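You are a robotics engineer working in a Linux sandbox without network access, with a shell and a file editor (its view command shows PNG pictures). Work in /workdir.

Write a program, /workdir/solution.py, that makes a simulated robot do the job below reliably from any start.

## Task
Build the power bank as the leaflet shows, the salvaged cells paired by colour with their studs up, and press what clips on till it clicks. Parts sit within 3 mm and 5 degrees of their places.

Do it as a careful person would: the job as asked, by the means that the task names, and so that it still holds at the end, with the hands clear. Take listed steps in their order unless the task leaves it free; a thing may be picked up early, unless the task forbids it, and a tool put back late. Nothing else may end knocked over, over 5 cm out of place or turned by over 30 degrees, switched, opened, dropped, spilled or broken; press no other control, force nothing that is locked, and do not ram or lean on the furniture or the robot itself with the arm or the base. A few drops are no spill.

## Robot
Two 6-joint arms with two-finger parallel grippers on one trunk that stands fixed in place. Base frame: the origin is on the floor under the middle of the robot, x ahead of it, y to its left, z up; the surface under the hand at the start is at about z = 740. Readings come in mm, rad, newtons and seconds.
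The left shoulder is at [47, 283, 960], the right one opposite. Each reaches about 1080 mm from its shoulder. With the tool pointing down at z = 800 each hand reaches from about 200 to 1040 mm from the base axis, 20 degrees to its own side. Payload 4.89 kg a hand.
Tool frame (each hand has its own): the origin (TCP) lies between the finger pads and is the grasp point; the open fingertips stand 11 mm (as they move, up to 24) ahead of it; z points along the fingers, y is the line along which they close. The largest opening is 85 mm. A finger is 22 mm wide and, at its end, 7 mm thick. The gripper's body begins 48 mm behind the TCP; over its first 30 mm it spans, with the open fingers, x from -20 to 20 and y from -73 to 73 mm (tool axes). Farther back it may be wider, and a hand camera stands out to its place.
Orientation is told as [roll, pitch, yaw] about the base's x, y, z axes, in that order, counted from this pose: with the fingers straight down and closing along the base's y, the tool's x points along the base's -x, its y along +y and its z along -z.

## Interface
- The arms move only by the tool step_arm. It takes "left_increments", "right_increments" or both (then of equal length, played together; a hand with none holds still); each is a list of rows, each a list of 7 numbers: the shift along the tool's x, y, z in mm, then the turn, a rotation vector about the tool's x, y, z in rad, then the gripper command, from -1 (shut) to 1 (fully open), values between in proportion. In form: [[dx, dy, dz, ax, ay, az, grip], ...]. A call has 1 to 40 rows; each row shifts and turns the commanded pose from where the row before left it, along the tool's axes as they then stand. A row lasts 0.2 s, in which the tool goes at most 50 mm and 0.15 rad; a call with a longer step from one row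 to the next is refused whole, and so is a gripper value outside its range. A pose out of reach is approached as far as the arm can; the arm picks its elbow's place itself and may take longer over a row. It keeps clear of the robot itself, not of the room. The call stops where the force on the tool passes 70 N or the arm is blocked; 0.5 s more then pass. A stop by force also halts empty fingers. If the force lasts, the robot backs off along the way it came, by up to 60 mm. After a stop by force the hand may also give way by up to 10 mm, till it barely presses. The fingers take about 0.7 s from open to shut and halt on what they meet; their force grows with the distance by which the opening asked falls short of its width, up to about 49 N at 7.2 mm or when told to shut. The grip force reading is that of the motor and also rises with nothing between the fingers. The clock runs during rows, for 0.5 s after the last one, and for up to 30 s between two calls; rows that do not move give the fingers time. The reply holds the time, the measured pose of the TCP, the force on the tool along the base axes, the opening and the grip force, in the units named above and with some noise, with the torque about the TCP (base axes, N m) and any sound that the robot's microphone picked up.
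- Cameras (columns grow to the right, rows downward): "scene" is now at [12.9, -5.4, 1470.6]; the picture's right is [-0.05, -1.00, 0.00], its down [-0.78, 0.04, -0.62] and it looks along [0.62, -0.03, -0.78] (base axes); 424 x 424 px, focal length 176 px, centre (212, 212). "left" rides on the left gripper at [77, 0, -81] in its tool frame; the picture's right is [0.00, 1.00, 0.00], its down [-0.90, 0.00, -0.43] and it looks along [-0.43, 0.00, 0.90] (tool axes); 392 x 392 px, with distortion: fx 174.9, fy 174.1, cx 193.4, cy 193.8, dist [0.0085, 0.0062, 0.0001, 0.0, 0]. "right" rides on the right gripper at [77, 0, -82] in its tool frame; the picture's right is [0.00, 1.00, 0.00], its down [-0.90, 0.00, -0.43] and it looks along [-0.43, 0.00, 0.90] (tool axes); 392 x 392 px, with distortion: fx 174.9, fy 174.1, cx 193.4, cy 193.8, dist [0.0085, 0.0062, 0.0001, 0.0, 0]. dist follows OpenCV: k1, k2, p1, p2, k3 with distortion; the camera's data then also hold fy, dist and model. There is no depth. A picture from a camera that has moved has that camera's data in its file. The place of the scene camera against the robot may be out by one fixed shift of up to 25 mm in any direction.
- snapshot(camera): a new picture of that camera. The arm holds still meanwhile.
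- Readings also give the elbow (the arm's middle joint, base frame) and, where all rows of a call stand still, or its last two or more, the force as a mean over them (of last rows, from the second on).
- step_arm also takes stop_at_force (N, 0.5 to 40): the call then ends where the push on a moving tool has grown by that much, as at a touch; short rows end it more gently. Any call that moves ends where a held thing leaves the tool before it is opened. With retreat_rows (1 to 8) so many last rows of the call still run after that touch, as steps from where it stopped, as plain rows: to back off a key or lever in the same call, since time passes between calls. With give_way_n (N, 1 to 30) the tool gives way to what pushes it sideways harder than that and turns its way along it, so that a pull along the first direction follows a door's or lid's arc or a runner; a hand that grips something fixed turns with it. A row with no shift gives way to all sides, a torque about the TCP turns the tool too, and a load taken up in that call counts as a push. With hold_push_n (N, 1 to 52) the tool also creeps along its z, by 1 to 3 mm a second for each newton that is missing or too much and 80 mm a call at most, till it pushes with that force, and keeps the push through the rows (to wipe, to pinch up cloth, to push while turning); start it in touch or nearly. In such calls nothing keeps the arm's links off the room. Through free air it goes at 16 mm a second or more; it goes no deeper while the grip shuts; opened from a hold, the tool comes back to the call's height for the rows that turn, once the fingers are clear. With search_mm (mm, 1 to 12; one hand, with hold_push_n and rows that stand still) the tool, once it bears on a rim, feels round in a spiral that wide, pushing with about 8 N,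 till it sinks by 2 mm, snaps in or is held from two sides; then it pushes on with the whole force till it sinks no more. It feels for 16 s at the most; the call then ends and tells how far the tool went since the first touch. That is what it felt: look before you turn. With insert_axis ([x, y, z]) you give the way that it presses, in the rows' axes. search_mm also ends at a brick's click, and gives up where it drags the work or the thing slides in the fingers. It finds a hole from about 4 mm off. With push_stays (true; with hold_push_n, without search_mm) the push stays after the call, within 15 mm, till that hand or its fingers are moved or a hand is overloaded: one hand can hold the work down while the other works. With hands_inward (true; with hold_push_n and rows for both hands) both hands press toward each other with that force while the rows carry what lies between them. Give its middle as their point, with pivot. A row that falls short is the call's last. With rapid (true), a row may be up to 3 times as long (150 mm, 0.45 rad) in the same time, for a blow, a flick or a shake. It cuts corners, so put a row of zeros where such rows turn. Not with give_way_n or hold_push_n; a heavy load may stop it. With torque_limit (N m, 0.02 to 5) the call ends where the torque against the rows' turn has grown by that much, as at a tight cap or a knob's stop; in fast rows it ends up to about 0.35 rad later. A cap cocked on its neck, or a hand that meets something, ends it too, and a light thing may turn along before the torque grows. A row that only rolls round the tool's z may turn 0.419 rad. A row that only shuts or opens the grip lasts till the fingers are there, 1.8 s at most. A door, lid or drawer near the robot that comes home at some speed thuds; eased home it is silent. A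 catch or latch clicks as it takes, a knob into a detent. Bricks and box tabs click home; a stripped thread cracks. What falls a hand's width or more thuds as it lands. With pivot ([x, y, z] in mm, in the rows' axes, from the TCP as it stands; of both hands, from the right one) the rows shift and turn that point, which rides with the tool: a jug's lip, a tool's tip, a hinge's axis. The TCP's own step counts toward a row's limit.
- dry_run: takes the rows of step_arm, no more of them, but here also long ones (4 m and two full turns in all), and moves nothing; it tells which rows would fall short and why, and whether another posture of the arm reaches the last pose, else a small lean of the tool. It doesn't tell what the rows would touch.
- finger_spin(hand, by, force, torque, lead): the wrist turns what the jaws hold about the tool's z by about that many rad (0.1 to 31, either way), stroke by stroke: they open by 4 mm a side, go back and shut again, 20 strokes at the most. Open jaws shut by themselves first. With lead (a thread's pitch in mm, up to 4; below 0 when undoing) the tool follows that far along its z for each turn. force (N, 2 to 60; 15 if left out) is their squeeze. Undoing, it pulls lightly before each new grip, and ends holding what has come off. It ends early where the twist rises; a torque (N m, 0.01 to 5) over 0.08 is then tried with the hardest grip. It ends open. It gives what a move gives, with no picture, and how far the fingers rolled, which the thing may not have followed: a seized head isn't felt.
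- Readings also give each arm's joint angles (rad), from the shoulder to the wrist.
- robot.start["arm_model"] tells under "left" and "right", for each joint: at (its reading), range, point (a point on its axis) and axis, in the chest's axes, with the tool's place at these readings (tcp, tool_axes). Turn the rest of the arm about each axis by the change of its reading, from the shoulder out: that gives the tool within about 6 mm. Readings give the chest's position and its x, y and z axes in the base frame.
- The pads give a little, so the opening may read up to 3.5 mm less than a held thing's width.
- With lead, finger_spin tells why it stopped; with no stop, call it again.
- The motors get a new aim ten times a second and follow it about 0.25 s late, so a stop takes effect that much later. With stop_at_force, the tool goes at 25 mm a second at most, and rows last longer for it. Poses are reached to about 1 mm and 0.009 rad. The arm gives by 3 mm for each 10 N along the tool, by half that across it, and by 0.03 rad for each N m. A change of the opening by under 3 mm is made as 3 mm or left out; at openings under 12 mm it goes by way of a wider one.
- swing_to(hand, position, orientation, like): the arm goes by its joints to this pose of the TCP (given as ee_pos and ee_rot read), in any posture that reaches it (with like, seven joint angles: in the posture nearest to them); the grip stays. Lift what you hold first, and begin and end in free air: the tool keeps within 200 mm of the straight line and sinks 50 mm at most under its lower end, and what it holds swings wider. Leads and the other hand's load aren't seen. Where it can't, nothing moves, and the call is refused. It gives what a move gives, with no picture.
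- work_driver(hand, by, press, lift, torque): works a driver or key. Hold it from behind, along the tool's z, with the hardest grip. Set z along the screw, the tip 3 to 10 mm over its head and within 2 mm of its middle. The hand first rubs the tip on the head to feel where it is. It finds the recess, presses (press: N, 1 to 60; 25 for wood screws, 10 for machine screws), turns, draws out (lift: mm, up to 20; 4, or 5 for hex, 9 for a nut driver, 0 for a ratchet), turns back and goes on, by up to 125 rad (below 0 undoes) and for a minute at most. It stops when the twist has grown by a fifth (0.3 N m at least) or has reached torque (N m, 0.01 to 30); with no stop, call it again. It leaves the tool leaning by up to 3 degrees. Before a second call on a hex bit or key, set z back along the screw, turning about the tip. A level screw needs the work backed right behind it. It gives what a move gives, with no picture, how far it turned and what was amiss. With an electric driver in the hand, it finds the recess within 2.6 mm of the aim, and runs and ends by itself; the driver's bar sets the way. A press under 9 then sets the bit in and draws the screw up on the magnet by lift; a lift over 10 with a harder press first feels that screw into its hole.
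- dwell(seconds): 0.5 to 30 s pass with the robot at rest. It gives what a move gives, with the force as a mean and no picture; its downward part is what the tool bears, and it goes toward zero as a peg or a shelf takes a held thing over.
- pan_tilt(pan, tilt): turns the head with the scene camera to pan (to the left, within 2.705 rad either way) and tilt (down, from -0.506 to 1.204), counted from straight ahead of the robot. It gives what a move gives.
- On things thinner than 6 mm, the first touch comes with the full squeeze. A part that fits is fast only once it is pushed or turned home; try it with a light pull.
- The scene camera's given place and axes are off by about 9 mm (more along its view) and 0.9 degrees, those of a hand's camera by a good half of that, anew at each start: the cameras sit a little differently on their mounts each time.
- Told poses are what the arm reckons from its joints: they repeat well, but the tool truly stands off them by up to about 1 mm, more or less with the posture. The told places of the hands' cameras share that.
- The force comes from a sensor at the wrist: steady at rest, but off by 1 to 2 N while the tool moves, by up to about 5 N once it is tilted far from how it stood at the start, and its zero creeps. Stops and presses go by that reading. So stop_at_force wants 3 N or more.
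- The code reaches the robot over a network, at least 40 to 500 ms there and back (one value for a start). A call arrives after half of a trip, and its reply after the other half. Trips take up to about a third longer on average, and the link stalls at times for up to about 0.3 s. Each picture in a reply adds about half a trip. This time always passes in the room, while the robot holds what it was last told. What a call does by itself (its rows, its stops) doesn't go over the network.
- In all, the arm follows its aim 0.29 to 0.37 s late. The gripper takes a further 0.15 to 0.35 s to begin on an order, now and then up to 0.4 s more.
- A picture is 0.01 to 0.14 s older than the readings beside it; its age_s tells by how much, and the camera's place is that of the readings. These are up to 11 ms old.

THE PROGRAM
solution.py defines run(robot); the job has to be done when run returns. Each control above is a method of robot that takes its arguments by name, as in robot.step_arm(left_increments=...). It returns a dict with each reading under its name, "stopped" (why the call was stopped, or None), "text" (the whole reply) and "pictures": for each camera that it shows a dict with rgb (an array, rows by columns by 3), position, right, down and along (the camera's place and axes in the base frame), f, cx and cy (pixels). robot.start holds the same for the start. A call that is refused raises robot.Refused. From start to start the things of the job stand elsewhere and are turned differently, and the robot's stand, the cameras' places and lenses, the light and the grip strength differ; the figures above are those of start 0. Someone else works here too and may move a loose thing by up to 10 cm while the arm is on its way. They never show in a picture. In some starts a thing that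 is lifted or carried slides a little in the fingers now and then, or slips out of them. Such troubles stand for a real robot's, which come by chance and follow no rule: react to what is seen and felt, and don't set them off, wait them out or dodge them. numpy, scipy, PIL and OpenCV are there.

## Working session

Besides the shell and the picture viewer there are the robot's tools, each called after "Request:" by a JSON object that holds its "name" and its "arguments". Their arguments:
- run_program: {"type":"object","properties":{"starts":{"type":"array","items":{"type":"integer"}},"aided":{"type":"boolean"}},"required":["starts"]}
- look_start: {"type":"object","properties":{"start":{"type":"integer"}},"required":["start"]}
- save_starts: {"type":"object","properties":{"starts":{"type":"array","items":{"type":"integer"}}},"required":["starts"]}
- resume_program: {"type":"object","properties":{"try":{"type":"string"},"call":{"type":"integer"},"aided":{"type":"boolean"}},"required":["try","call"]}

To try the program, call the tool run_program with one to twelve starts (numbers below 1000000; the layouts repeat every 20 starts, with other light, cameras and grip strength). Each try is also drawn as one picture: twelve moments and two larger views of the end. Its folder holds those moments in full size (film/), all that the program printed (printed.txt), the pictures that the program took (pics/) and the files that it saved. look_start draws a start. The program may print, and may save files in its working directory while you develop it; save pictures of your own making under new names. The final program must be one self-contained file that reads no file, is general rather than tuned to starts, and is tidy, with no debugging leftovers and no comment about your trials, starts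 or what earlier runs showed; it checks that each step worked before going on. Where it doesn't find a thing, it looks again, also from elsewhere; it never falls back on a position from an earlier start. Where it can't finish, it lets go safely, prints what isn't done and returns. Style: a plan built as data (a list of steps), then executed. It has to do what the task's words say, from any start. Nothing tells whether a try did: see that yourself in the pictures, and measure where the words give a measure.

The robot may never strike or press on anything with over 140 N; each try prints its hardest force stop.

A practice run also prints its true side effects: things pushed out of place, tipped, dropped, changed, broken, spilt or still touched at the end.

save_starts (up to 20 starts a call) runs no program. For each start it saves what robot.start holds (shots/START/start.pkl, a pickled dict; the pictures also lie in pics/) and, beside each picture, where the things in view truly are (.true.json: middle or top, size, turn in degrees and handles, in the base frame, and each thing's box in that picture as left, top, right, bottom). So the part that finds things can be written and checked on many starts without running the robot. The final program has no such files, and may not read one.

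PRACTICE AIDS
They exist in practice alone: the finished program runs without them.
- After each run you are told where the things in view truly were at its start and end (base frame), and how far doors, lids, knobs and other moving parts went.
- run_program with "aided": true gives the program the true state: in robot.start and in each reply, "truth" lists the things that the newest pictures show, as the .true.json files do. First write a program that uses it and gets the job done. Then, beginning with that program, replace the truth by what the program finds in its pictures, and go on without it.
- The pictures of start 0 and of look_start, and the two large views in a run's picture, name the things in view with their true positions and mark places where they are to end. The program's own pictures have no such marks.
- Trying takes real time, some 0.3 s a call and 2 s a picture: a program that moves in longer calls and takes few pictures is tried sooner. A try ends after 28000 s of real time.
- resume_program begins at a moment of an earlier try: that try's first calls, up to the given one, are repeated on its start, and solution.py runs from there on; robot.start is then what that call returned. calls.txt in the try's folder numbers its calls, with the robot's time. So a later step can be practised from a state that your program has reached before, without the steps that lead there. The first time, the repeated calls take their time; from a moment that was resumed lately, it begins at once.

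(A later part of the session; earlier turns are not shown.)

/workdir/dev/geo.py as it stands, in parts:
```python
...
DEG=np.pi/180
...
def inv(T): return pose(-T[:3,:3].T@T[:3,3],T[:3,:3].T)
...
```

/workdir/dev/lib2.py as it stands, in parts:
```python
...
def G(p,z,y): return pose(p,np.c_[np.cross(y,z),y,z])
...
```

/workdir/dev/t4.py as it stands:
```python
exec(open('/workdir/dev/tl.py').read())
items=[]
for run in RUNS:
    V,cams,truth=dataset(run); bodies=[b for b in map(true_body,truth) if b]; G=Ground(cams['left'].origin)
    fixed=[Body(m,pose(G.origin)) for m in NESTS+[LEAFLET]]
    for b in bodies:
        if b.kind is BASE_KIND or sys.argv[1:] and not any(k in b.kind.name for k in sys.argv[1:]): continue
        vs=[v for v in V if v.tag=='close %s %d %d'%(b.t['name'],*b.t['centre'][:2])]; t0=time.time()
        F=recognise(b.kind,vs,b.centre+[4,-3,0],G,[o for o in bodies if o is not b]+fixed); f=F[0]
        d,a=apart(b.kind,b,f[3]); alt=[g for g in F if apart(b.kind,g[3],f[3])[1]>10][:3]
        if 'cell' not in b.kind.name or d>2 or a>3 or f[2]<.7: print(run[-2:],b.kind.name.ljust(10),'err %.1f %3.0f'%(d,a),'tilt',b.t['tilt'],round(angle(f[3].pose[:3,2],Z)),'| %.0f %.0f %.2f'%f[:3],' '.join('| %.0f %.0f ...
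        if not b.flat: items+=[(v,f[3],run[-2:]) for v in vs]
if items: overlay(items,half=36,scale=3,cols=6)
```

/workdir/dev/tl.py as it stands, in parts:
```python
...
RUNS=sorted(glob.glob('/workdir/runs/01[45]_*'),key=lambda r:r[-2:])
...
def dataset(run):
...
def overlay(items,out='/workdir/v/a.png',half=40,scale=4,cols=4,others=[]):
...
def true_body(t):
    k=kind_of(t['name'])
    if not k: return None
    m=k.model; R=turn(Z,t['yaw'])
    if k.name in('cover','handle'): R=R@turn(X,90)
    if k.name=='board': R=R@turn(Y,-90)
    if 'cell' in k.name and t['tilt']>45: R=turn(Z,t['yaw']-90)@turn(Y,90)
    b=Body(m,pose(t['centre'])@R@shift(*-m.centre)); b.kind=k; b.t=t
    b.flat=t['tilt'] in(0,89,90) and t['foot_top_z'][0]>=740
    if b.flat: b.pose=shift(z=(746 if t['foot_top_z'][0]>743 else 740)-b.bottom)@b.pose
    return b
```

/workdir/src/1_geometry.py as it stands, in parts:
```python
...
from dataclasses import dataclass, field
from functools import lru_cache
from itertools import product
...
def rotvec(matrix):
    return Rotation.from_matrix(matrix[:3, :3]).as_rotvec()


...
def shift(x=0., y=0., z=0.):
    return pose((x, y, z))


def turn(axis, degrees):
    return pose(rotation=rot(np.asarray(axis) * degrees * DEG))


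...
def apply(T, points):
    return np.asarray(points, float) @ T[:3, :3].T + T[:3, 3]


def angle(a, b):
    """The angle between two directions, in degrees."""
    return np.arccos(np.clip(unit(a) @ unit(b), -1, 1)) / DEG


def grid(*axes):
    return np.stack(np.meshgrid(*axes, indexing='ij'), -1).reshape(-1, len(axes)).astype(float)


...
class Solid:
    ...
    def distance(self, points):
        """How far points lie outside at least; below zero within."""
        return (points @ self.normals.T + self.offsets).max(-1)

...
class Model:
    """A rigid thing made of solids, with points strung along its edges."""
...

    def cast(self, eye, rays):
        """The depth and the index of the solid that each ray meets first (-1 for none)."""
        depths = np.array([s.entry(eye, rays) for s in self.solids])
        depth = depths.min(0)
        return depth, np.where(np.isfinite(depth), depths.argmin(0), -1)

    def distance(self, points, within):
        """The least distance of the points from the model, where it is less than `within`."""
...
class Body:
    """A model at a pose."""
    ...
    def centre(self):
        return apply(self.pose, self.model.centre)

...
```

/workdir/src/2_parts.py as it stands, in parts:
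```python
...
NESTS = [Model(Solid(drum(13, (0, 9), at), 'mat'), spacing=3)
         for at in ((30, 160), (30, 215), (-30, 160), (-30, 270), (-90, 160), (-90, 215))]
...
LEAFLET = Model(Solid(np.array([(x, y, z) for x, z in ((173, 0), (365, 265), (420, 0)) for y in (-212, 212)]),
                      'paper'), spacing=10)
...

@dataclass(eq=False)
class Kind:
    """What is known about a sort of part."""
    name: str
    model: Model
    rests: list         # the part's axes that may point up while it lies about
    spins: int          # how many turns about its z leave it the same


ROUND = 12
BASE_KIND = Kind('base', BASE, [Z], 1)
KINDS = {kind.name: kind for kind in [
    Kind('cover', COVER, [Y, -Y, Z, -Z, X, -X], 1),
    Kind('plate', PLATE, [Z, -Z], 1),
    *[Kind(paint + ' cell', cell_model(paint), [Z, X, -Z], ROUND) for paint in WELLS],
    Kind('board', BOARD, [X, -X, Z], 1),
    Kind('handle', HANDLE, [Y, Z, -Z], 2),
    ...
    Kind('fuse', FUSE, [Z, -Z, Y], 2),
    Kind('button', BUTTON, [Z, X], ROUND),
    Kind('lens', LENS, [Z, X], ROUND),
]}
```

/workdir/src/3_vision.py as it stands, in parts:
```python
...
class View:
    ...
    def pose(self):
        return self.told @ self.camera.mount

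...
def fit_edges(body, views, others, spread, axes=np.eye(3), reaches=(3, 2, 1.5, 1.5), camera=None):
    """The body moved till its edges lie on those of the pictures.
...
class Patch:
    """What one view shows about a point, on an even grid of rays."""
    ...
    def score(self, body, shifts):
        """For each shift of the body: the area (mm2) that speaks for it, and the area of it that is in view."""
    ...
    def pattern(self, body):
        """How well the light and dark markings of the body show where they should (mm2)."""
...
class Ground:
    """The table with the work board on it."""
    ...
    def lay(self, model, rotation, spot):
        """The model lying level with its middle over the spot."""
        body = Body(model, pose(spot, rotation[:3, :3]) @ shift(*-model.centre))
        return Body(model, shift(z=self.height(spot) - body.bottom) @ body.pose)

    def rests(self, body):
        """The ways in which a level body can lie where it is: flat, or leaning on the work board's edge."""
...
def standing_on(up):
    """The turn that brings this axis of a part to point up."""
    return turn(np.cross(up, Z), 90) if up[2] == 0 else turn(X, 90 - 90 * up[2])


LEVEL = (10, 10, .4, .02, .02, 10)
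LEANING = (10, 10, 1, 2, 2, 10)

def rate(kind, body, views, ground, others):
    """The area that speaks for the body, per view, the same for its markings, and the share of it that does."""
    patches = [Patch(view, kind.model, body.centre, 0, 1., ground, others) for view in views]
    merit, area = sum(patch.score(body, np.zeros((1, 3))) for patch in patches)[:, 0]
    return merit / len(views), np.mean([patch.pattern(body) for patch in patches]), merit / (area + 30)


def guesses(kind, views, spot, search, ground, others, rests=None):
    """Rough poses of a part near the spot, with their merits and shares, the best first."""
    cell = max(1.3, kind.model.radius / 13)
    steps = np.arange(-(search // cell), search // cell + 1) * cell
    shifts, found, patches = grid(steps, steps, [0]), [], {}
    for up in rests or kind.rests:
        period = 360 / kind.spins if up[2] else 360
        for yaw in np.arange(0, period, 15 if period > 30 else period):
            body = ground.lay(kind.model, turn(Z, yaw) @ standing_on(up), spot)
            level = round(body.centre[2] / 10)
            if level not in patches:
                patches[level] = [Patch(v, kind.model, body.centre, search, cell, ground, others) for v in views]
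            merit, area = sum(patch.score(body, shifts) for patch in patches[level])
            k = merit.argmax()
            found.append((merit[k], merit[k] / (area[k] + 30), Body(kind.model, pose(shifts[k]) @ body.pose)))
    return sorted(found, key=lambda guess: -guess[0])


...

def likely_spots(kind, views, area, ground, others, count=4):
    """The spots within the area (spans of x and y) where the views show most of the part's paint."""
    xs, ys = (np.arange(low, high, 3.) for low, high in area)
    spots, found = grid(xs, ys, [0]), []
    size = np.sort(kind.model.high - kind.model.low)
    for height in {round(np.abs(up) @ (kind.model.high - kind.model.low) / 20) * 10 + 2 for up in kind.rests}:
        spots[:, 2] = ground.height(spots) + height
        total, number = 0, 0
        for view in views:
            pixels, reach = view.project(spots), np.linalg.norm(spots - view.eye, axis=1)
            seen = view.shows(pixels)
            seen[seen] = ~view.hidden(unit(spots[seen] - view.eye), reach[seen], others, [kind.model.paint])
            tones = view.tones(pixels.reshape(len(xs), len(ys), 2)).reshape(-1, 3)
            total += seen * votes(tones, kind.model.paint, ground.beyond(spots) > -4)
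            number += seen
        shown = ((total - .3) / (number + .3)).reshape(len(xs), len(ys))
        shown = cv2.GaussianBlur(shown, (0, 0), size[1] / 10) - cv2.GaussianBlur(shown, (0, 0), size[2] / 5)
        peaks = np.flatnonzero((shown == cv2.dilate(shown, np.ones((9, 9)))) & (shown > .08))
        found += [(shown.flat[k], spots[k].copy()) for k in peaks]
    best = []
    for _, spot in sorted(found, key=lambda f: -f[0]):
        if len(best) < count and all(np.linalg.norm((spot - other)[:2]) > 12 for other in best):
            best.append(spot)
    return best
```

View /workdir/v/a.png

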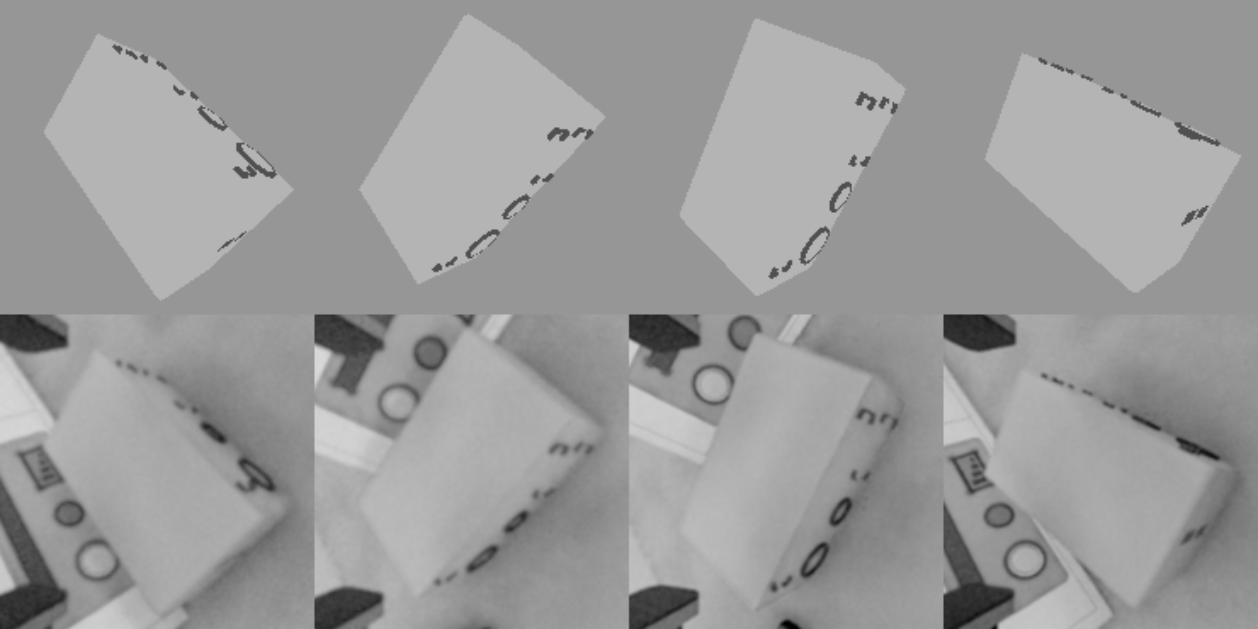

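```bash
cd /workdir && python3 - <<'E'
v=open('src/3_vision.py').read()
a=v.index("def rate(kind"); b=v.index("def guesses(")
v=v[:a]+'''@dataclass
class Match:
    """A pose of a part and how well the pictures bear it out."""
    body: Body
    merit: float        # the area that speaks for it (mm2 a view), markings counting many times
    share: float        # the share of its area that shows the right colour


def rate(body, views, ground, others):
    patches = [Patch(view, body.model, body.centre, 0, 1., ground, others) for view in views]
    merit, area = sum(patch.score(body, np.zeros((1, 3))) for patch in patches)[:, 0]
    marks = sum(patch.pattern(body) for patch in patches)
    return Match(body, (merit + 20 * marks) / len(views), merit / (area + 30))


'''+v[b:]
a=v.index("def guesses("); b=v.index("def likely_spots(")
v=v[:a]+'''def guesses(kind, views, spot, search, ground, others):
    """Rough matches of a part near the spot, the best first."""
    cell = max(1.3, kind.model.radius / 13)
    steps = np.arange(-(search // cell), search // cell + 1) * cell
    shifts, found, patches = grid(steps, steps, [0]), [], {}
    for up in kind.rests:
        period = 360 / kind.spins if up[2] else 360
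        for yaw in np.arange(0, period, 15 if period > 30 else period):
            body = ground.lay(kind.model, turn(Z, yaw) @ standing_on(up), spot)
            level = round(body.centre[2] / 10)
            if level not in patches:
                patches[level] = [Patch(v, kind.model, body.centre, search, cell, ground, others) for v in views]
            merit, area = sum(patch.score(body, shifts) for patch in patches[level])
            k = merit.argmax()
            found.append(Match(Body(kind.model, pose(shifts[k]) @ body.pose), merit[k], merit[k] / (area[k] + 30)))
    return ranked(kind, found)


def ranked(kind, matches):
    """The best first. A part lies on its usual side unless the pictures clearly say otherwise."""
    return sorted(matches, key=lambda m: -m.merit - kind.bias * (m.body.pose[2, :3] @ kind.rests[0] > .7))


def apart(kind, a, b):
    """The distance and the angle between two poses of a part, its symmetry left aside."""
    relative = inv(a.pose) @ b.pose
    if kind.spins == ROUND:
        turned = angle(relative[:3, 2], Z)
    else:
        turned = min(np.linalg.norm(rotvec(relative @ turn(Z, 360 * k / kind.spins))) / DEG
                     for k in range(kind.spins))
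    return np.linalg.norm(a.centre - b.centre), turned


def lean(body):
    """How many degrees the body is off lying flat on one of its sides."""
    return angle(Z, (lambda up: (up[np.abs(up).argmax()], 0, 0))(body.pose[2, :3]))


def recognise(kind, views, spot, ground, others, search=12):
    """The fitted matches of a part near the spot, the best first."""
    def fitted(guess):
        return [rate(fit_edges(body, views, others, LEANING if lean(body) > .5 else LEVEL), views, ground, others)
                for body in ground.rests(guess)]

    def shape(body):
        return np.abs(body.pose[:3, :3] @ np.diag(kind.model.high - kind.model.low)).sum(1)

    rough, tried, matches = guesses(kind, views, spot, search, ground, others), [], []
    for guess in rough:
        if len(tried) < 4 and guess.merit > .75 * rough[0].merit - 1 \\
                and all(abs(np.diag(guess.body.pose.T @ other.pose)[:3]).min() < .7 for other in tried):
            tried.append(guess.body)
            matches += fitted(fit_edges(guess.body, views, others, (10, 10, 3, .02, .02, 10), reaches=(6, 5, 4, 3)))
    return ranked(kind, matches)


'''+v[b:]
open('src/3_vision.py','w').write(v)
E
echo
```

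```text
(no output)
```

```bash
cd /workdir && python3 - <<'E'
v=open('src/3_vision.py').read()
a=v.index("def lean(body)"); b=v.index("def likely_spots(")
v=v[:a]+'''def lean(body):
    """How many degrees the body is off lying flat on one of its sides."""
    return np.arccos(min(1, np.abs(body.pose[2, :3]).max())) / DEG


def flips(kind, body):
    """The body turned over in each way that keeps its outline but makes a difference."""
    middle, found = pose(kind.model.centre), [body]
    for axis in (X, Y, Z):
        flipped = Body(body.model, body.pose @ middle @ turn(axis, 180) @ inv(middle))
        if all(apart(kind, flipped, other)[1] > 90 for other in found):
            found.append(flipped)
    return found[1:]


def recognise(kind, views, spot, ground, others, search=12):
    """The fitted matches of a part near the spot, the best first."""
    def fit(guess):
        level = fit_edges(guess, views, others, (10, 10, 3, .02, .02, 10), reaches=(6, 5, 4, 3))
        for body in ground.rests(level):
            body = fit_edges(body, views, others, LEANING if lean(body) > .5 else LEVEL)
            matches[rate(body, views, ground, others)] = level

    rough, tried, matches = guesses(kind, views, spot, search, ground, others), [], {}
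    for guess in rough:
        fresh = all(np.abs(np.diag(guess.body.pose[:3, :3].T @ other.pose[:3, :3])).min() < .7 for other in tried)
        if not tried or fresh and len(tried) < 4 and guess.merit > .8 * rough[0].merit:
            tried.append(guess.body)
            fit(guess.body)
    for flipped in flips(kind, matches[ranked(kind, matches)[0]]):
        fit(flipped)
    return ranked(kind, matches)


'''+v[b:]
v=v.replace("@dataclass\nclass Match","@dataclass(eq=False)\nclass Match")
v=v.replace("key=lambda m: -m.merit - kind.bias * (m.body.pose[2, :3] @ kind.rests[0] > .7))","key=lambda m: -m.merit * (1 + kind.bias * (m.body.pose[2, :3] @ kind.rests[0] > .7)))")
open('src/3_vision.py','w').write(v)
p=open('src/2_parts.py').read()
p=p.replace("""leave it the same
""","""leave it the same
    bias: float = 0.    # how much the first of its rests is favoured where the pictures leave a doubt
""").replace("BUTTON, [Z, X], ROUND)","BUTTON, [Z, X], ROUND, .3)").replace("LENS, [Z, X], ROUND)","LENS, [Z, X], ROUND, .6)")
open('src/2_parts.py','w').write(p)
open('dev/t4.py','w').write('''exec(open('/workdir/dev/tl.py').read())
items=[]
for run in RUNS:
    V,cams,truth=dataset(run); bodies=[b for b in map(true_body,truth) if b]; G=Ground(cams['left'].origin)
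    fixed=[Body(m,pose(G.origin)) for m in NESTS+[LEAFLET]]
    for b in bodies:
        if b.kind is BASE_KIND or sys.argv[1:] and not any(k in b.kind.name for k in sys.argv[1:]): continue
        vs=[v for v in V if v.tag=='close %s %d %d'%(b.t['name'],*b.t['centre'][:2])]; t0=time.time()
        F=recognise(b.kind,vs,b.centre+[4,-3,0],G,[o for o in bodies if o is not b]+fixed); f=F[0]
        d,a=apart(b.kind,b,f.body); alt=[g for g in F if apart(b.kind,g.body,f.body)[1]>10][:2]
        if 'cell' not in b.kind.name or d>2 or a>3 or f.share<.7: print(run[-2:],b.kind.name.ljust(10),'err %.1f %3.0f'%(d,a),'tilt',b.t['tilt'],round(angle(f.body.pose[:3,2],Z)),'| %.0f %.2f'%(f.merit,f.share),' '.join('| %.0f (%d)'%(g.merit,apart(b.kind,g.body,f.body)[1]) for g in alt),' %.1fs'%(time.time()-t0))
        if not b.flat: items+=[(v,f.body,run[-2:]) for v in vs]
if items: overlay(items,half=36,scale=3,cols=6)
''')
E
python3 dev/t4.py cover board button lens plate fuse cell| sort -k2,2 -s
```

```text
30 blue cell  err 1.2   0 tilt 0 0 | 631 0.68 | 297 (179)  0.2s
36 blue cell  err 1.0   0 tilt 0 0 | 598 0.67 | 415 (179)  0.2s
21 board      err 0.7   0 tilt 89 90 | 2554 0.91 | 1853 (179) | 1773 (179)  0.5s
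22 board      err 0.4   0 tilt 89 90 | 2522 0.90 | 2127 (179) | 1648 (179)  0.5s
23 board      err 2.3   1 tilt 89 90 | 2278 0.81 | 1594 (179) | 1274 (175)  0.5s
27 board      err 1.7 180 tilt 95 95 | 2325 0.81 | 1625 (179) | 1507 (166)  0.7s
30 board      err 1.7   0 tilt 89 90 | 2424 0.84 | 1767 (179) | 1743 (179)  0.5s
33 board      err 0.9  81 tilt 88 87 | 2072 0.67 | 1784 (179) | 1502 (179)  0.5s
36 board      err 1.2   0 tilt 89 90 | 2491 0.87 | 1745 (179) | 1515 (178)  0.5s
38 board      err 0.9   0 tilt 89 90 | 2467 0.86 | 1848 (179) | 1221 (179)  0.5s
21 button     err 1.1   0 tilt 0 0 | 172 0.89 | 161 (179) | 159 (90)  0.2s
22 button     err 1.3   0 tilt 0 0 | 136 0.71 | 153 (89) | 147 (90)  0.2s
23 button     err 1.3   0 tilt 0 0 | 152 0.79 | 154 (89) | 151 (90)  0.2s
27 button     err 0.7   0 tilt 0 0 | 158 0.81 | 159 (89) | 156 (89)  0.2s
30 button     err 1.7   0 tilt 0 0 | 151 0.78 | 155 (89) | 153 (90)  0.2s
33 button     err 0.8   0 tilt 0 0 | 150 0.78 | 150 (90) | 148 (89)  0.2s
36 button     err 0.9   0 tilt 0 0 | 152 0.79 | 160 (90) | 150 (179)  0.2s
38 button     err 0.8   0 tilt 0 0 | 116 0.60 | 125 (89) | 121 (89)  0.2s
21 cover      err 0.9   0 tilt 90 90 | 10987 0.90 | 10905 (179) | 10878 (179)  1.5s
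22 cover      err 2.1   1 tilt 90 90 | 11098 0.92 | 10732 (179) | 10682 (179)  1.4s
23 cover      err 1.3   0 tilt 90 90 | 11193 0.93 | 11181 (179) | 10719 (179)  1.4s
27 cover      err 1.9 180 tilt 90 90 | 10983 0.91 | 10973 (179) | 10960 (179)  1.3s
30 cover      err 2.3   1 tilt 90 90 | 11135 0.91 | 11047 (179) | 10613 (179)  1.5s
33 cover      err 1.1   1 tilt 90 90 | 10972 0.91 | 10433 (179) | 10412 (179)  1.5s
36 cover      err 1.2   0 tilt 90 90 | 11632 0.95 | 11596 (179) | 11127 (179)  1.3s
38 cover      err 1.6   1 tilt 90 90 | 11586 0.95 | 11468 (179) | 11007 (179)  1.4s
21 fuse       err 1.7  24 tilt 25 24 | 310 0.58 | 226 (179) | 101 (76)  0.3s
22 fuse       err 1.4  17 tilt 17 16 | 299 0.54 | 218 (179) | 137 (85)  0.3s
23 fuse       err 1.6   1 tilt 0 0 | 358 0.63 | 276 (179)  0.2s
27 fuse       err 0.9   0 tilt 0 0 | 331 0.60 | 229 (179)  0.2s
30 fuse       err 2.5 180 tilt 32 180 | 236 0.46 | 208 (90) | 151 (179)  0.3s
33 fuse       err 1.1   0 tilt 0 0 | 276 0.46 | 188 (179)  0.2s
36 fuse       err 1.1   0 tilt 0 0 | 352 0.62 | 272 (179) | 246 (90)  0.2s
38 fuse       err 1.1   0 tilt 0 0 | 347 0.59 | 256 (179)  0.2s
22 green cell err 1.1   0 tilt 0 0 | 621 0.63 | 289 (179)  0.2s
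23 green cell err 1.8   0 tilt 0 0 | 640 0.65 | 359 (179)  0.2s
27 green cell err 1.2   0 tilt 0 0 | 637 0.66 | 297 (179)  0.2s
27 green cell err 0.9   0 tilt 0 0 | 597 0.61 | 268 (179)  0.2s
30 green cell err 1.5   0 tilt 0 0 | 610 0.65 | 264 (179)  0.2s
33 green cell err 1.3   0 tilt 0 0 | 552 0.56 | 232 (179)  0.2s
33 green cell err 0.9   0 tilt 0 0 | 670 0.69 | 335 (179)  0.2s
36 green cell err 1.0   0 tilt 0 0 | 650 0.65 | 351 (179)  0.2s
21 lens       err 1.0  22 tilt 23 22 | 202 0.55 | 235 (169) | 227 (85)  0.2s
22 lens       err 0.9   0 tilt 0 0 | 226 0.63 | 258 (89) | 257 (179)  0.2s
23 lens       err 1.6   0 tilt 0 0 | 157 0.43 | 193 (89) | 185 (90)  0.2s
27 lens       err 0.9   0 tilt 0 0 | 220 0.61 | 244 (179) | 241 (90)  0.2s
30 lens       err 0.5   0 tilt 0 0 | 208 0.57 | 208 (90) | 205 (89)  0.2s
33 lens       err 0.7   0 tilt 0 0 | 298 0.82 | 281 (179) | 231 (89)  0.2s
36 lens       err 0.5  34 tilt 35 34 | 184 0.50 | 202 (145) | 200 (87)  0.2s
38 lens       err 0.6   0 tilt 0 0 | 235 0.65 | 263 (89) | 255 (179)  0.2s
21 pink cell  err 1.7   0 tilt 0 0 | 644 0.69 | 345 (179)  0.2s
27 pink cell  err 1.3   0 tilt 0 0 | 645 0.69 | 342 (179)  0.2s
27 pink cell  err 0.8   0 tilt 0 0 | 652 0.69 | 356 (179)  0.2s
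33 pink cell  err 1.3   0 tilt 0 0 | 652 0.68 | 346 (179)  0.2s
21 plate      err 0.9   0 tilt 0 0 | 3126 0.84 | 2848 (179) | 2843 (179)  0.5s
22 plate      err 1.9   0 tilt 0 0 | 2875 0.76 | 2588 (179) | 2553 (179)  0.5s
23 plate      err 1.4   7 tilt 7 7 | 1663 0.44 | 1177 (179) | 1028 (179)  0.5s
27 plate      err 1.0   0 tilt 0 0 | 3067 0.81 | 2819 (179) | 2813 (179)  0.4s
30 plate      err 1.9   0 tilt 0 0 | 3167 0.83 | 2922 (179) | 2917 (179)  0.5s
33 plate      err 1.8   0 tilt 0 0 | 3233 0.87 | 2919 (179) | 2913 (179)  0.5s
36 plate      err 1.4   0 tilt 0 0 | 2895 0.78 | 2595 (179) | 2589 (179)  0.4s
38 plate      err 0.6   0 tilt 0 0 | 2761 0.73 | 2450 (179) | 2445 (179)  0.5s
```

```bash
cd /workdir && python3 - <<'E'
v=open('src/3_vision.py').read()
a=v.index("def recognise("); b=v.index("def likely_spots(")
v=v[:a]+'''def recognise(kind, views, spot, ground, others, search=12):
    """The fitted matches of a part near the spot, the best first."""
    def fit(level):
        for body in ground.rests(level):
            body = fit_edges(body, views, others, LEANING if lean(body) > .5 else LEVEL)
            matches[rate(body, views, ground, others)] = level

    rough, tried, matches = guesses(kind, views, spot, search, ground, others), [], {}
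    for guess in rough:
        axes = guess.body.pose[:3, :3]
        fresh = all(np.abs(np.diag(axes.T @ other)).min() < .7 for other in tried)
        if not tried or fresh and len(tried) < 4 and guess.merit > .8 * rough[0].merit:
            tried.append(axes)
            outline = fit_edges(Body(kind.model.bare, guess.body.pose), views, others, (10, 10, 3, .02, .02, 10),
                                reaches=(6, 5, 4, 3, 2))
            fit(Body(kind.model, outline.pose))
    for flipped in flips(kind, matches[ranked(kind, matches)[0]]):
        fit(flipped)
    return ranked(kind, matches)


'''+v[b:]
open('src/3_vision.py','w').write(v)
g=open('src/1_geometry.py').read()
g=g.replace("from functools import lru_cache","from functools import cached_property, lru_cache")
g=g.replace('''    def cast(self, eye, rays):
        """The depth and the index''','''    @cached_property
    def bare(self):
        """The same without its marks."""
        return Model(*self.bodies)

    def cast(self, eye, rays):
        """The depth and the index''')
a=g.index("@dataclass(eq=False)\nclass Body")
g=g[:a]+'''@dataclass(eq=False, frozen=True)
class Body:
    """A model at a pose."""
    model: Model
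    pose: np.ndarray

    @cached_property
    def centre(self):
        return apply(self.pose, self.model.centre)

    @cached_property
    def bounds(self):
        corners = apply(self.pose, self.model.corners)
        return corners.min(0), corners.max(0)

    @property
    def bottom(self):
        return self.bounds[0][2]

    @property
    def top(self):
        return self.bounds[1][2]

    def moved(self, T):
        return Body(self.model, T @ self.pose)

    def cast(self, eye, rays):
        return self.model.cast(apply(inv(self.pose), eye), rays @ self.pose[:3, :3])

    def gap(self, other, within):
        """The clearance between two bodies, up to `within`; below zero where they overlap."""
        if max(*(self.bounds[0] - other.bounds[1]), *(other.bounds[0] - self.bounds[1])) >= within:
            return within
        into = inv(other.pose) @ self.pose
        return min(other.model.distance(apply(into, self.model.skin), within),
                   self.model.distance(apply(inv(into), other.model.skin), within))
'''
open('src/1_geometry.py','w').write(g)
t=open('dev/tl.py').read()
a=t.index("    b=Body(m,pose(t['centre'])")
t=t[:a]+'''    b=Body(m,pose(t['centre'])@R@shift(*-m.centre)); flat=t['tilt'] in(0,89,90) and t['foot_top_z'][0]>=740
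    if flat: b=b.moved(shift(z=(746 if t['foot_top_z'][0]>743 else 740)-b.bottom))
    b.__dict__.update(kind=k,t=t,flat=flat)
    return b
'''
open('dev/tl.py','w').write(t)
E
python3 dev/t4.py cover fuse board| sort -k2,2 -s; grep -h -o "stopped in row.*" runs/01[13]_start0/log.txt | sed 's/[0-9.]\+/N/g' | sort | uniq -c; grep -h -i "search\|felt" runs/*/log.txt | head -5 | cut -c1-600; ls runs/003_start0/pics | head -20
```

```text
21 board      err 0.6   0 tilt 89 90 | 2553 0.91 | 1875 (179) | 1568 (179)  0.4s
22 board      err 0.4   0 tilt 89 90 | 2523 0.90 | 2121 (179) | 1605 (179)  0.4s
23 board      err 2.3   1 tilt 89 90 | 2278 0.81 | 1599 (179) | 1123 (179)  0.4s
27 board      err 1.7 180 tilt 95 95 | 2323 0.81 | 1626 (179) | 1505 (166)  0.6s
30 board      err 1.7   0 tilt 89 90 | 2424 0.84 | 1748 (179) | 1602 (179)  0.4s
33 board      err 0.9  81 tilt 88 87 | 2086 0.67 | 1784 (179) | 1238 (176)  0.4s
36 board      err 1.2   0 tilt 89 90 | 2491 0.87 | 1743 (179) | 1158 (179)  0.3s
38 board      err 0.9   0 tilt 89 90 | 2466 0.86 | 1848 (179) | 1182 (179)  0.4s
21 cover      err 1.0   0 tilt 90 90 | 10999 0.90 | 10893 (179) | 10890 (179)  1.2s
22 cover      err 2.0   1 tilt 90 90 | 11113 0.92 | 10733 (179) | 10681 (179)  1.1s
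23 cover      err 1.3   0 tilt 90 90 | 11193 0.93 | 11181 (179) | 10713 (179)  1.1s
27 cover      err 1.7   0 tilt 90 90 | 11437 0.90 | 10985 (179) | 10977 (179)  1.2s
30 cover      err 2.0   0 tilt 90 90 | 11244 0.92 | 11046 (179) | 10613 (179)  1.2s
33 cover      err 1.1   1 tilt 90 90 | 10974 0.90 | 10433 (179) | 10411 (179)  1.3s
36 cover      err 1.2   0 tilt 90 90 | 11629 0.95 | 11597 (179) | 11132 (179)  1.2s
38 cover      err 1.6   1 tilt 90 90 | 11580 0.95 | 11513 (179) | 11007 (179)  1.2s
21 fuse       err 1.7  25 tilt 25 25 | 310 0.58 | 226 (179) | 100 (77)  0.2s
22 fuse       err 1.4  17 tilt 17 16 | 299 0.54 | 217 (179) | 132 (87)  0.2s
23 fuse       err 1.6   1 tilt 0 0 | 358 0.63 | 276 (179)  0.2s
27 fuse       err 0.9   1 tilt 0 0 | 331 0.60 | 230 (179)  0.2s
30 fuse       err 2.5 180 tilt 32 180 | 237 0.46 | 211 (90) | 202 (179)  0.2s
33 fuse       err 1.1   0 tilt 0 0 | 276 0.46 | 188 (179)  0.2s
36 fuse       err 1.1   0 tilt 0 0 | 352 0.62 | 272 (179) | 247 (90)  0.2s
38 fuse       err 1.1   0 tilt 0 0 | 347 0.59 | 256 (179)  0.2s
     16 stopped in row N (left hand): the force on the tool changed by as much as was asked; the commanded pose now lies on the row's line, as far along as the tool got
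search [663.7, 16.8, 830.8] [1.2, 0.52, 0.28] F [-0.1, -0.1, 1.0] w 18.0 ff 48.5 t 107.3 the left tool went since the first touch: [-1.4, -1.9, -13.7] | stopped in row 5 (left hand): it sank and bears again, or is held from two sides; the commanded pose is now the measured one
000_left.json
000_left.png
000_right.json
000_right.png
000_scene.json
000_scene.png
003_right.json
003_right.png
006_right.json
006_right.png
008_right.json
008_right.png
011_right.json
011_right.png
013_right.json
013_right.png
016_right.json
016_right.png
018_right.json
018_right.png
```

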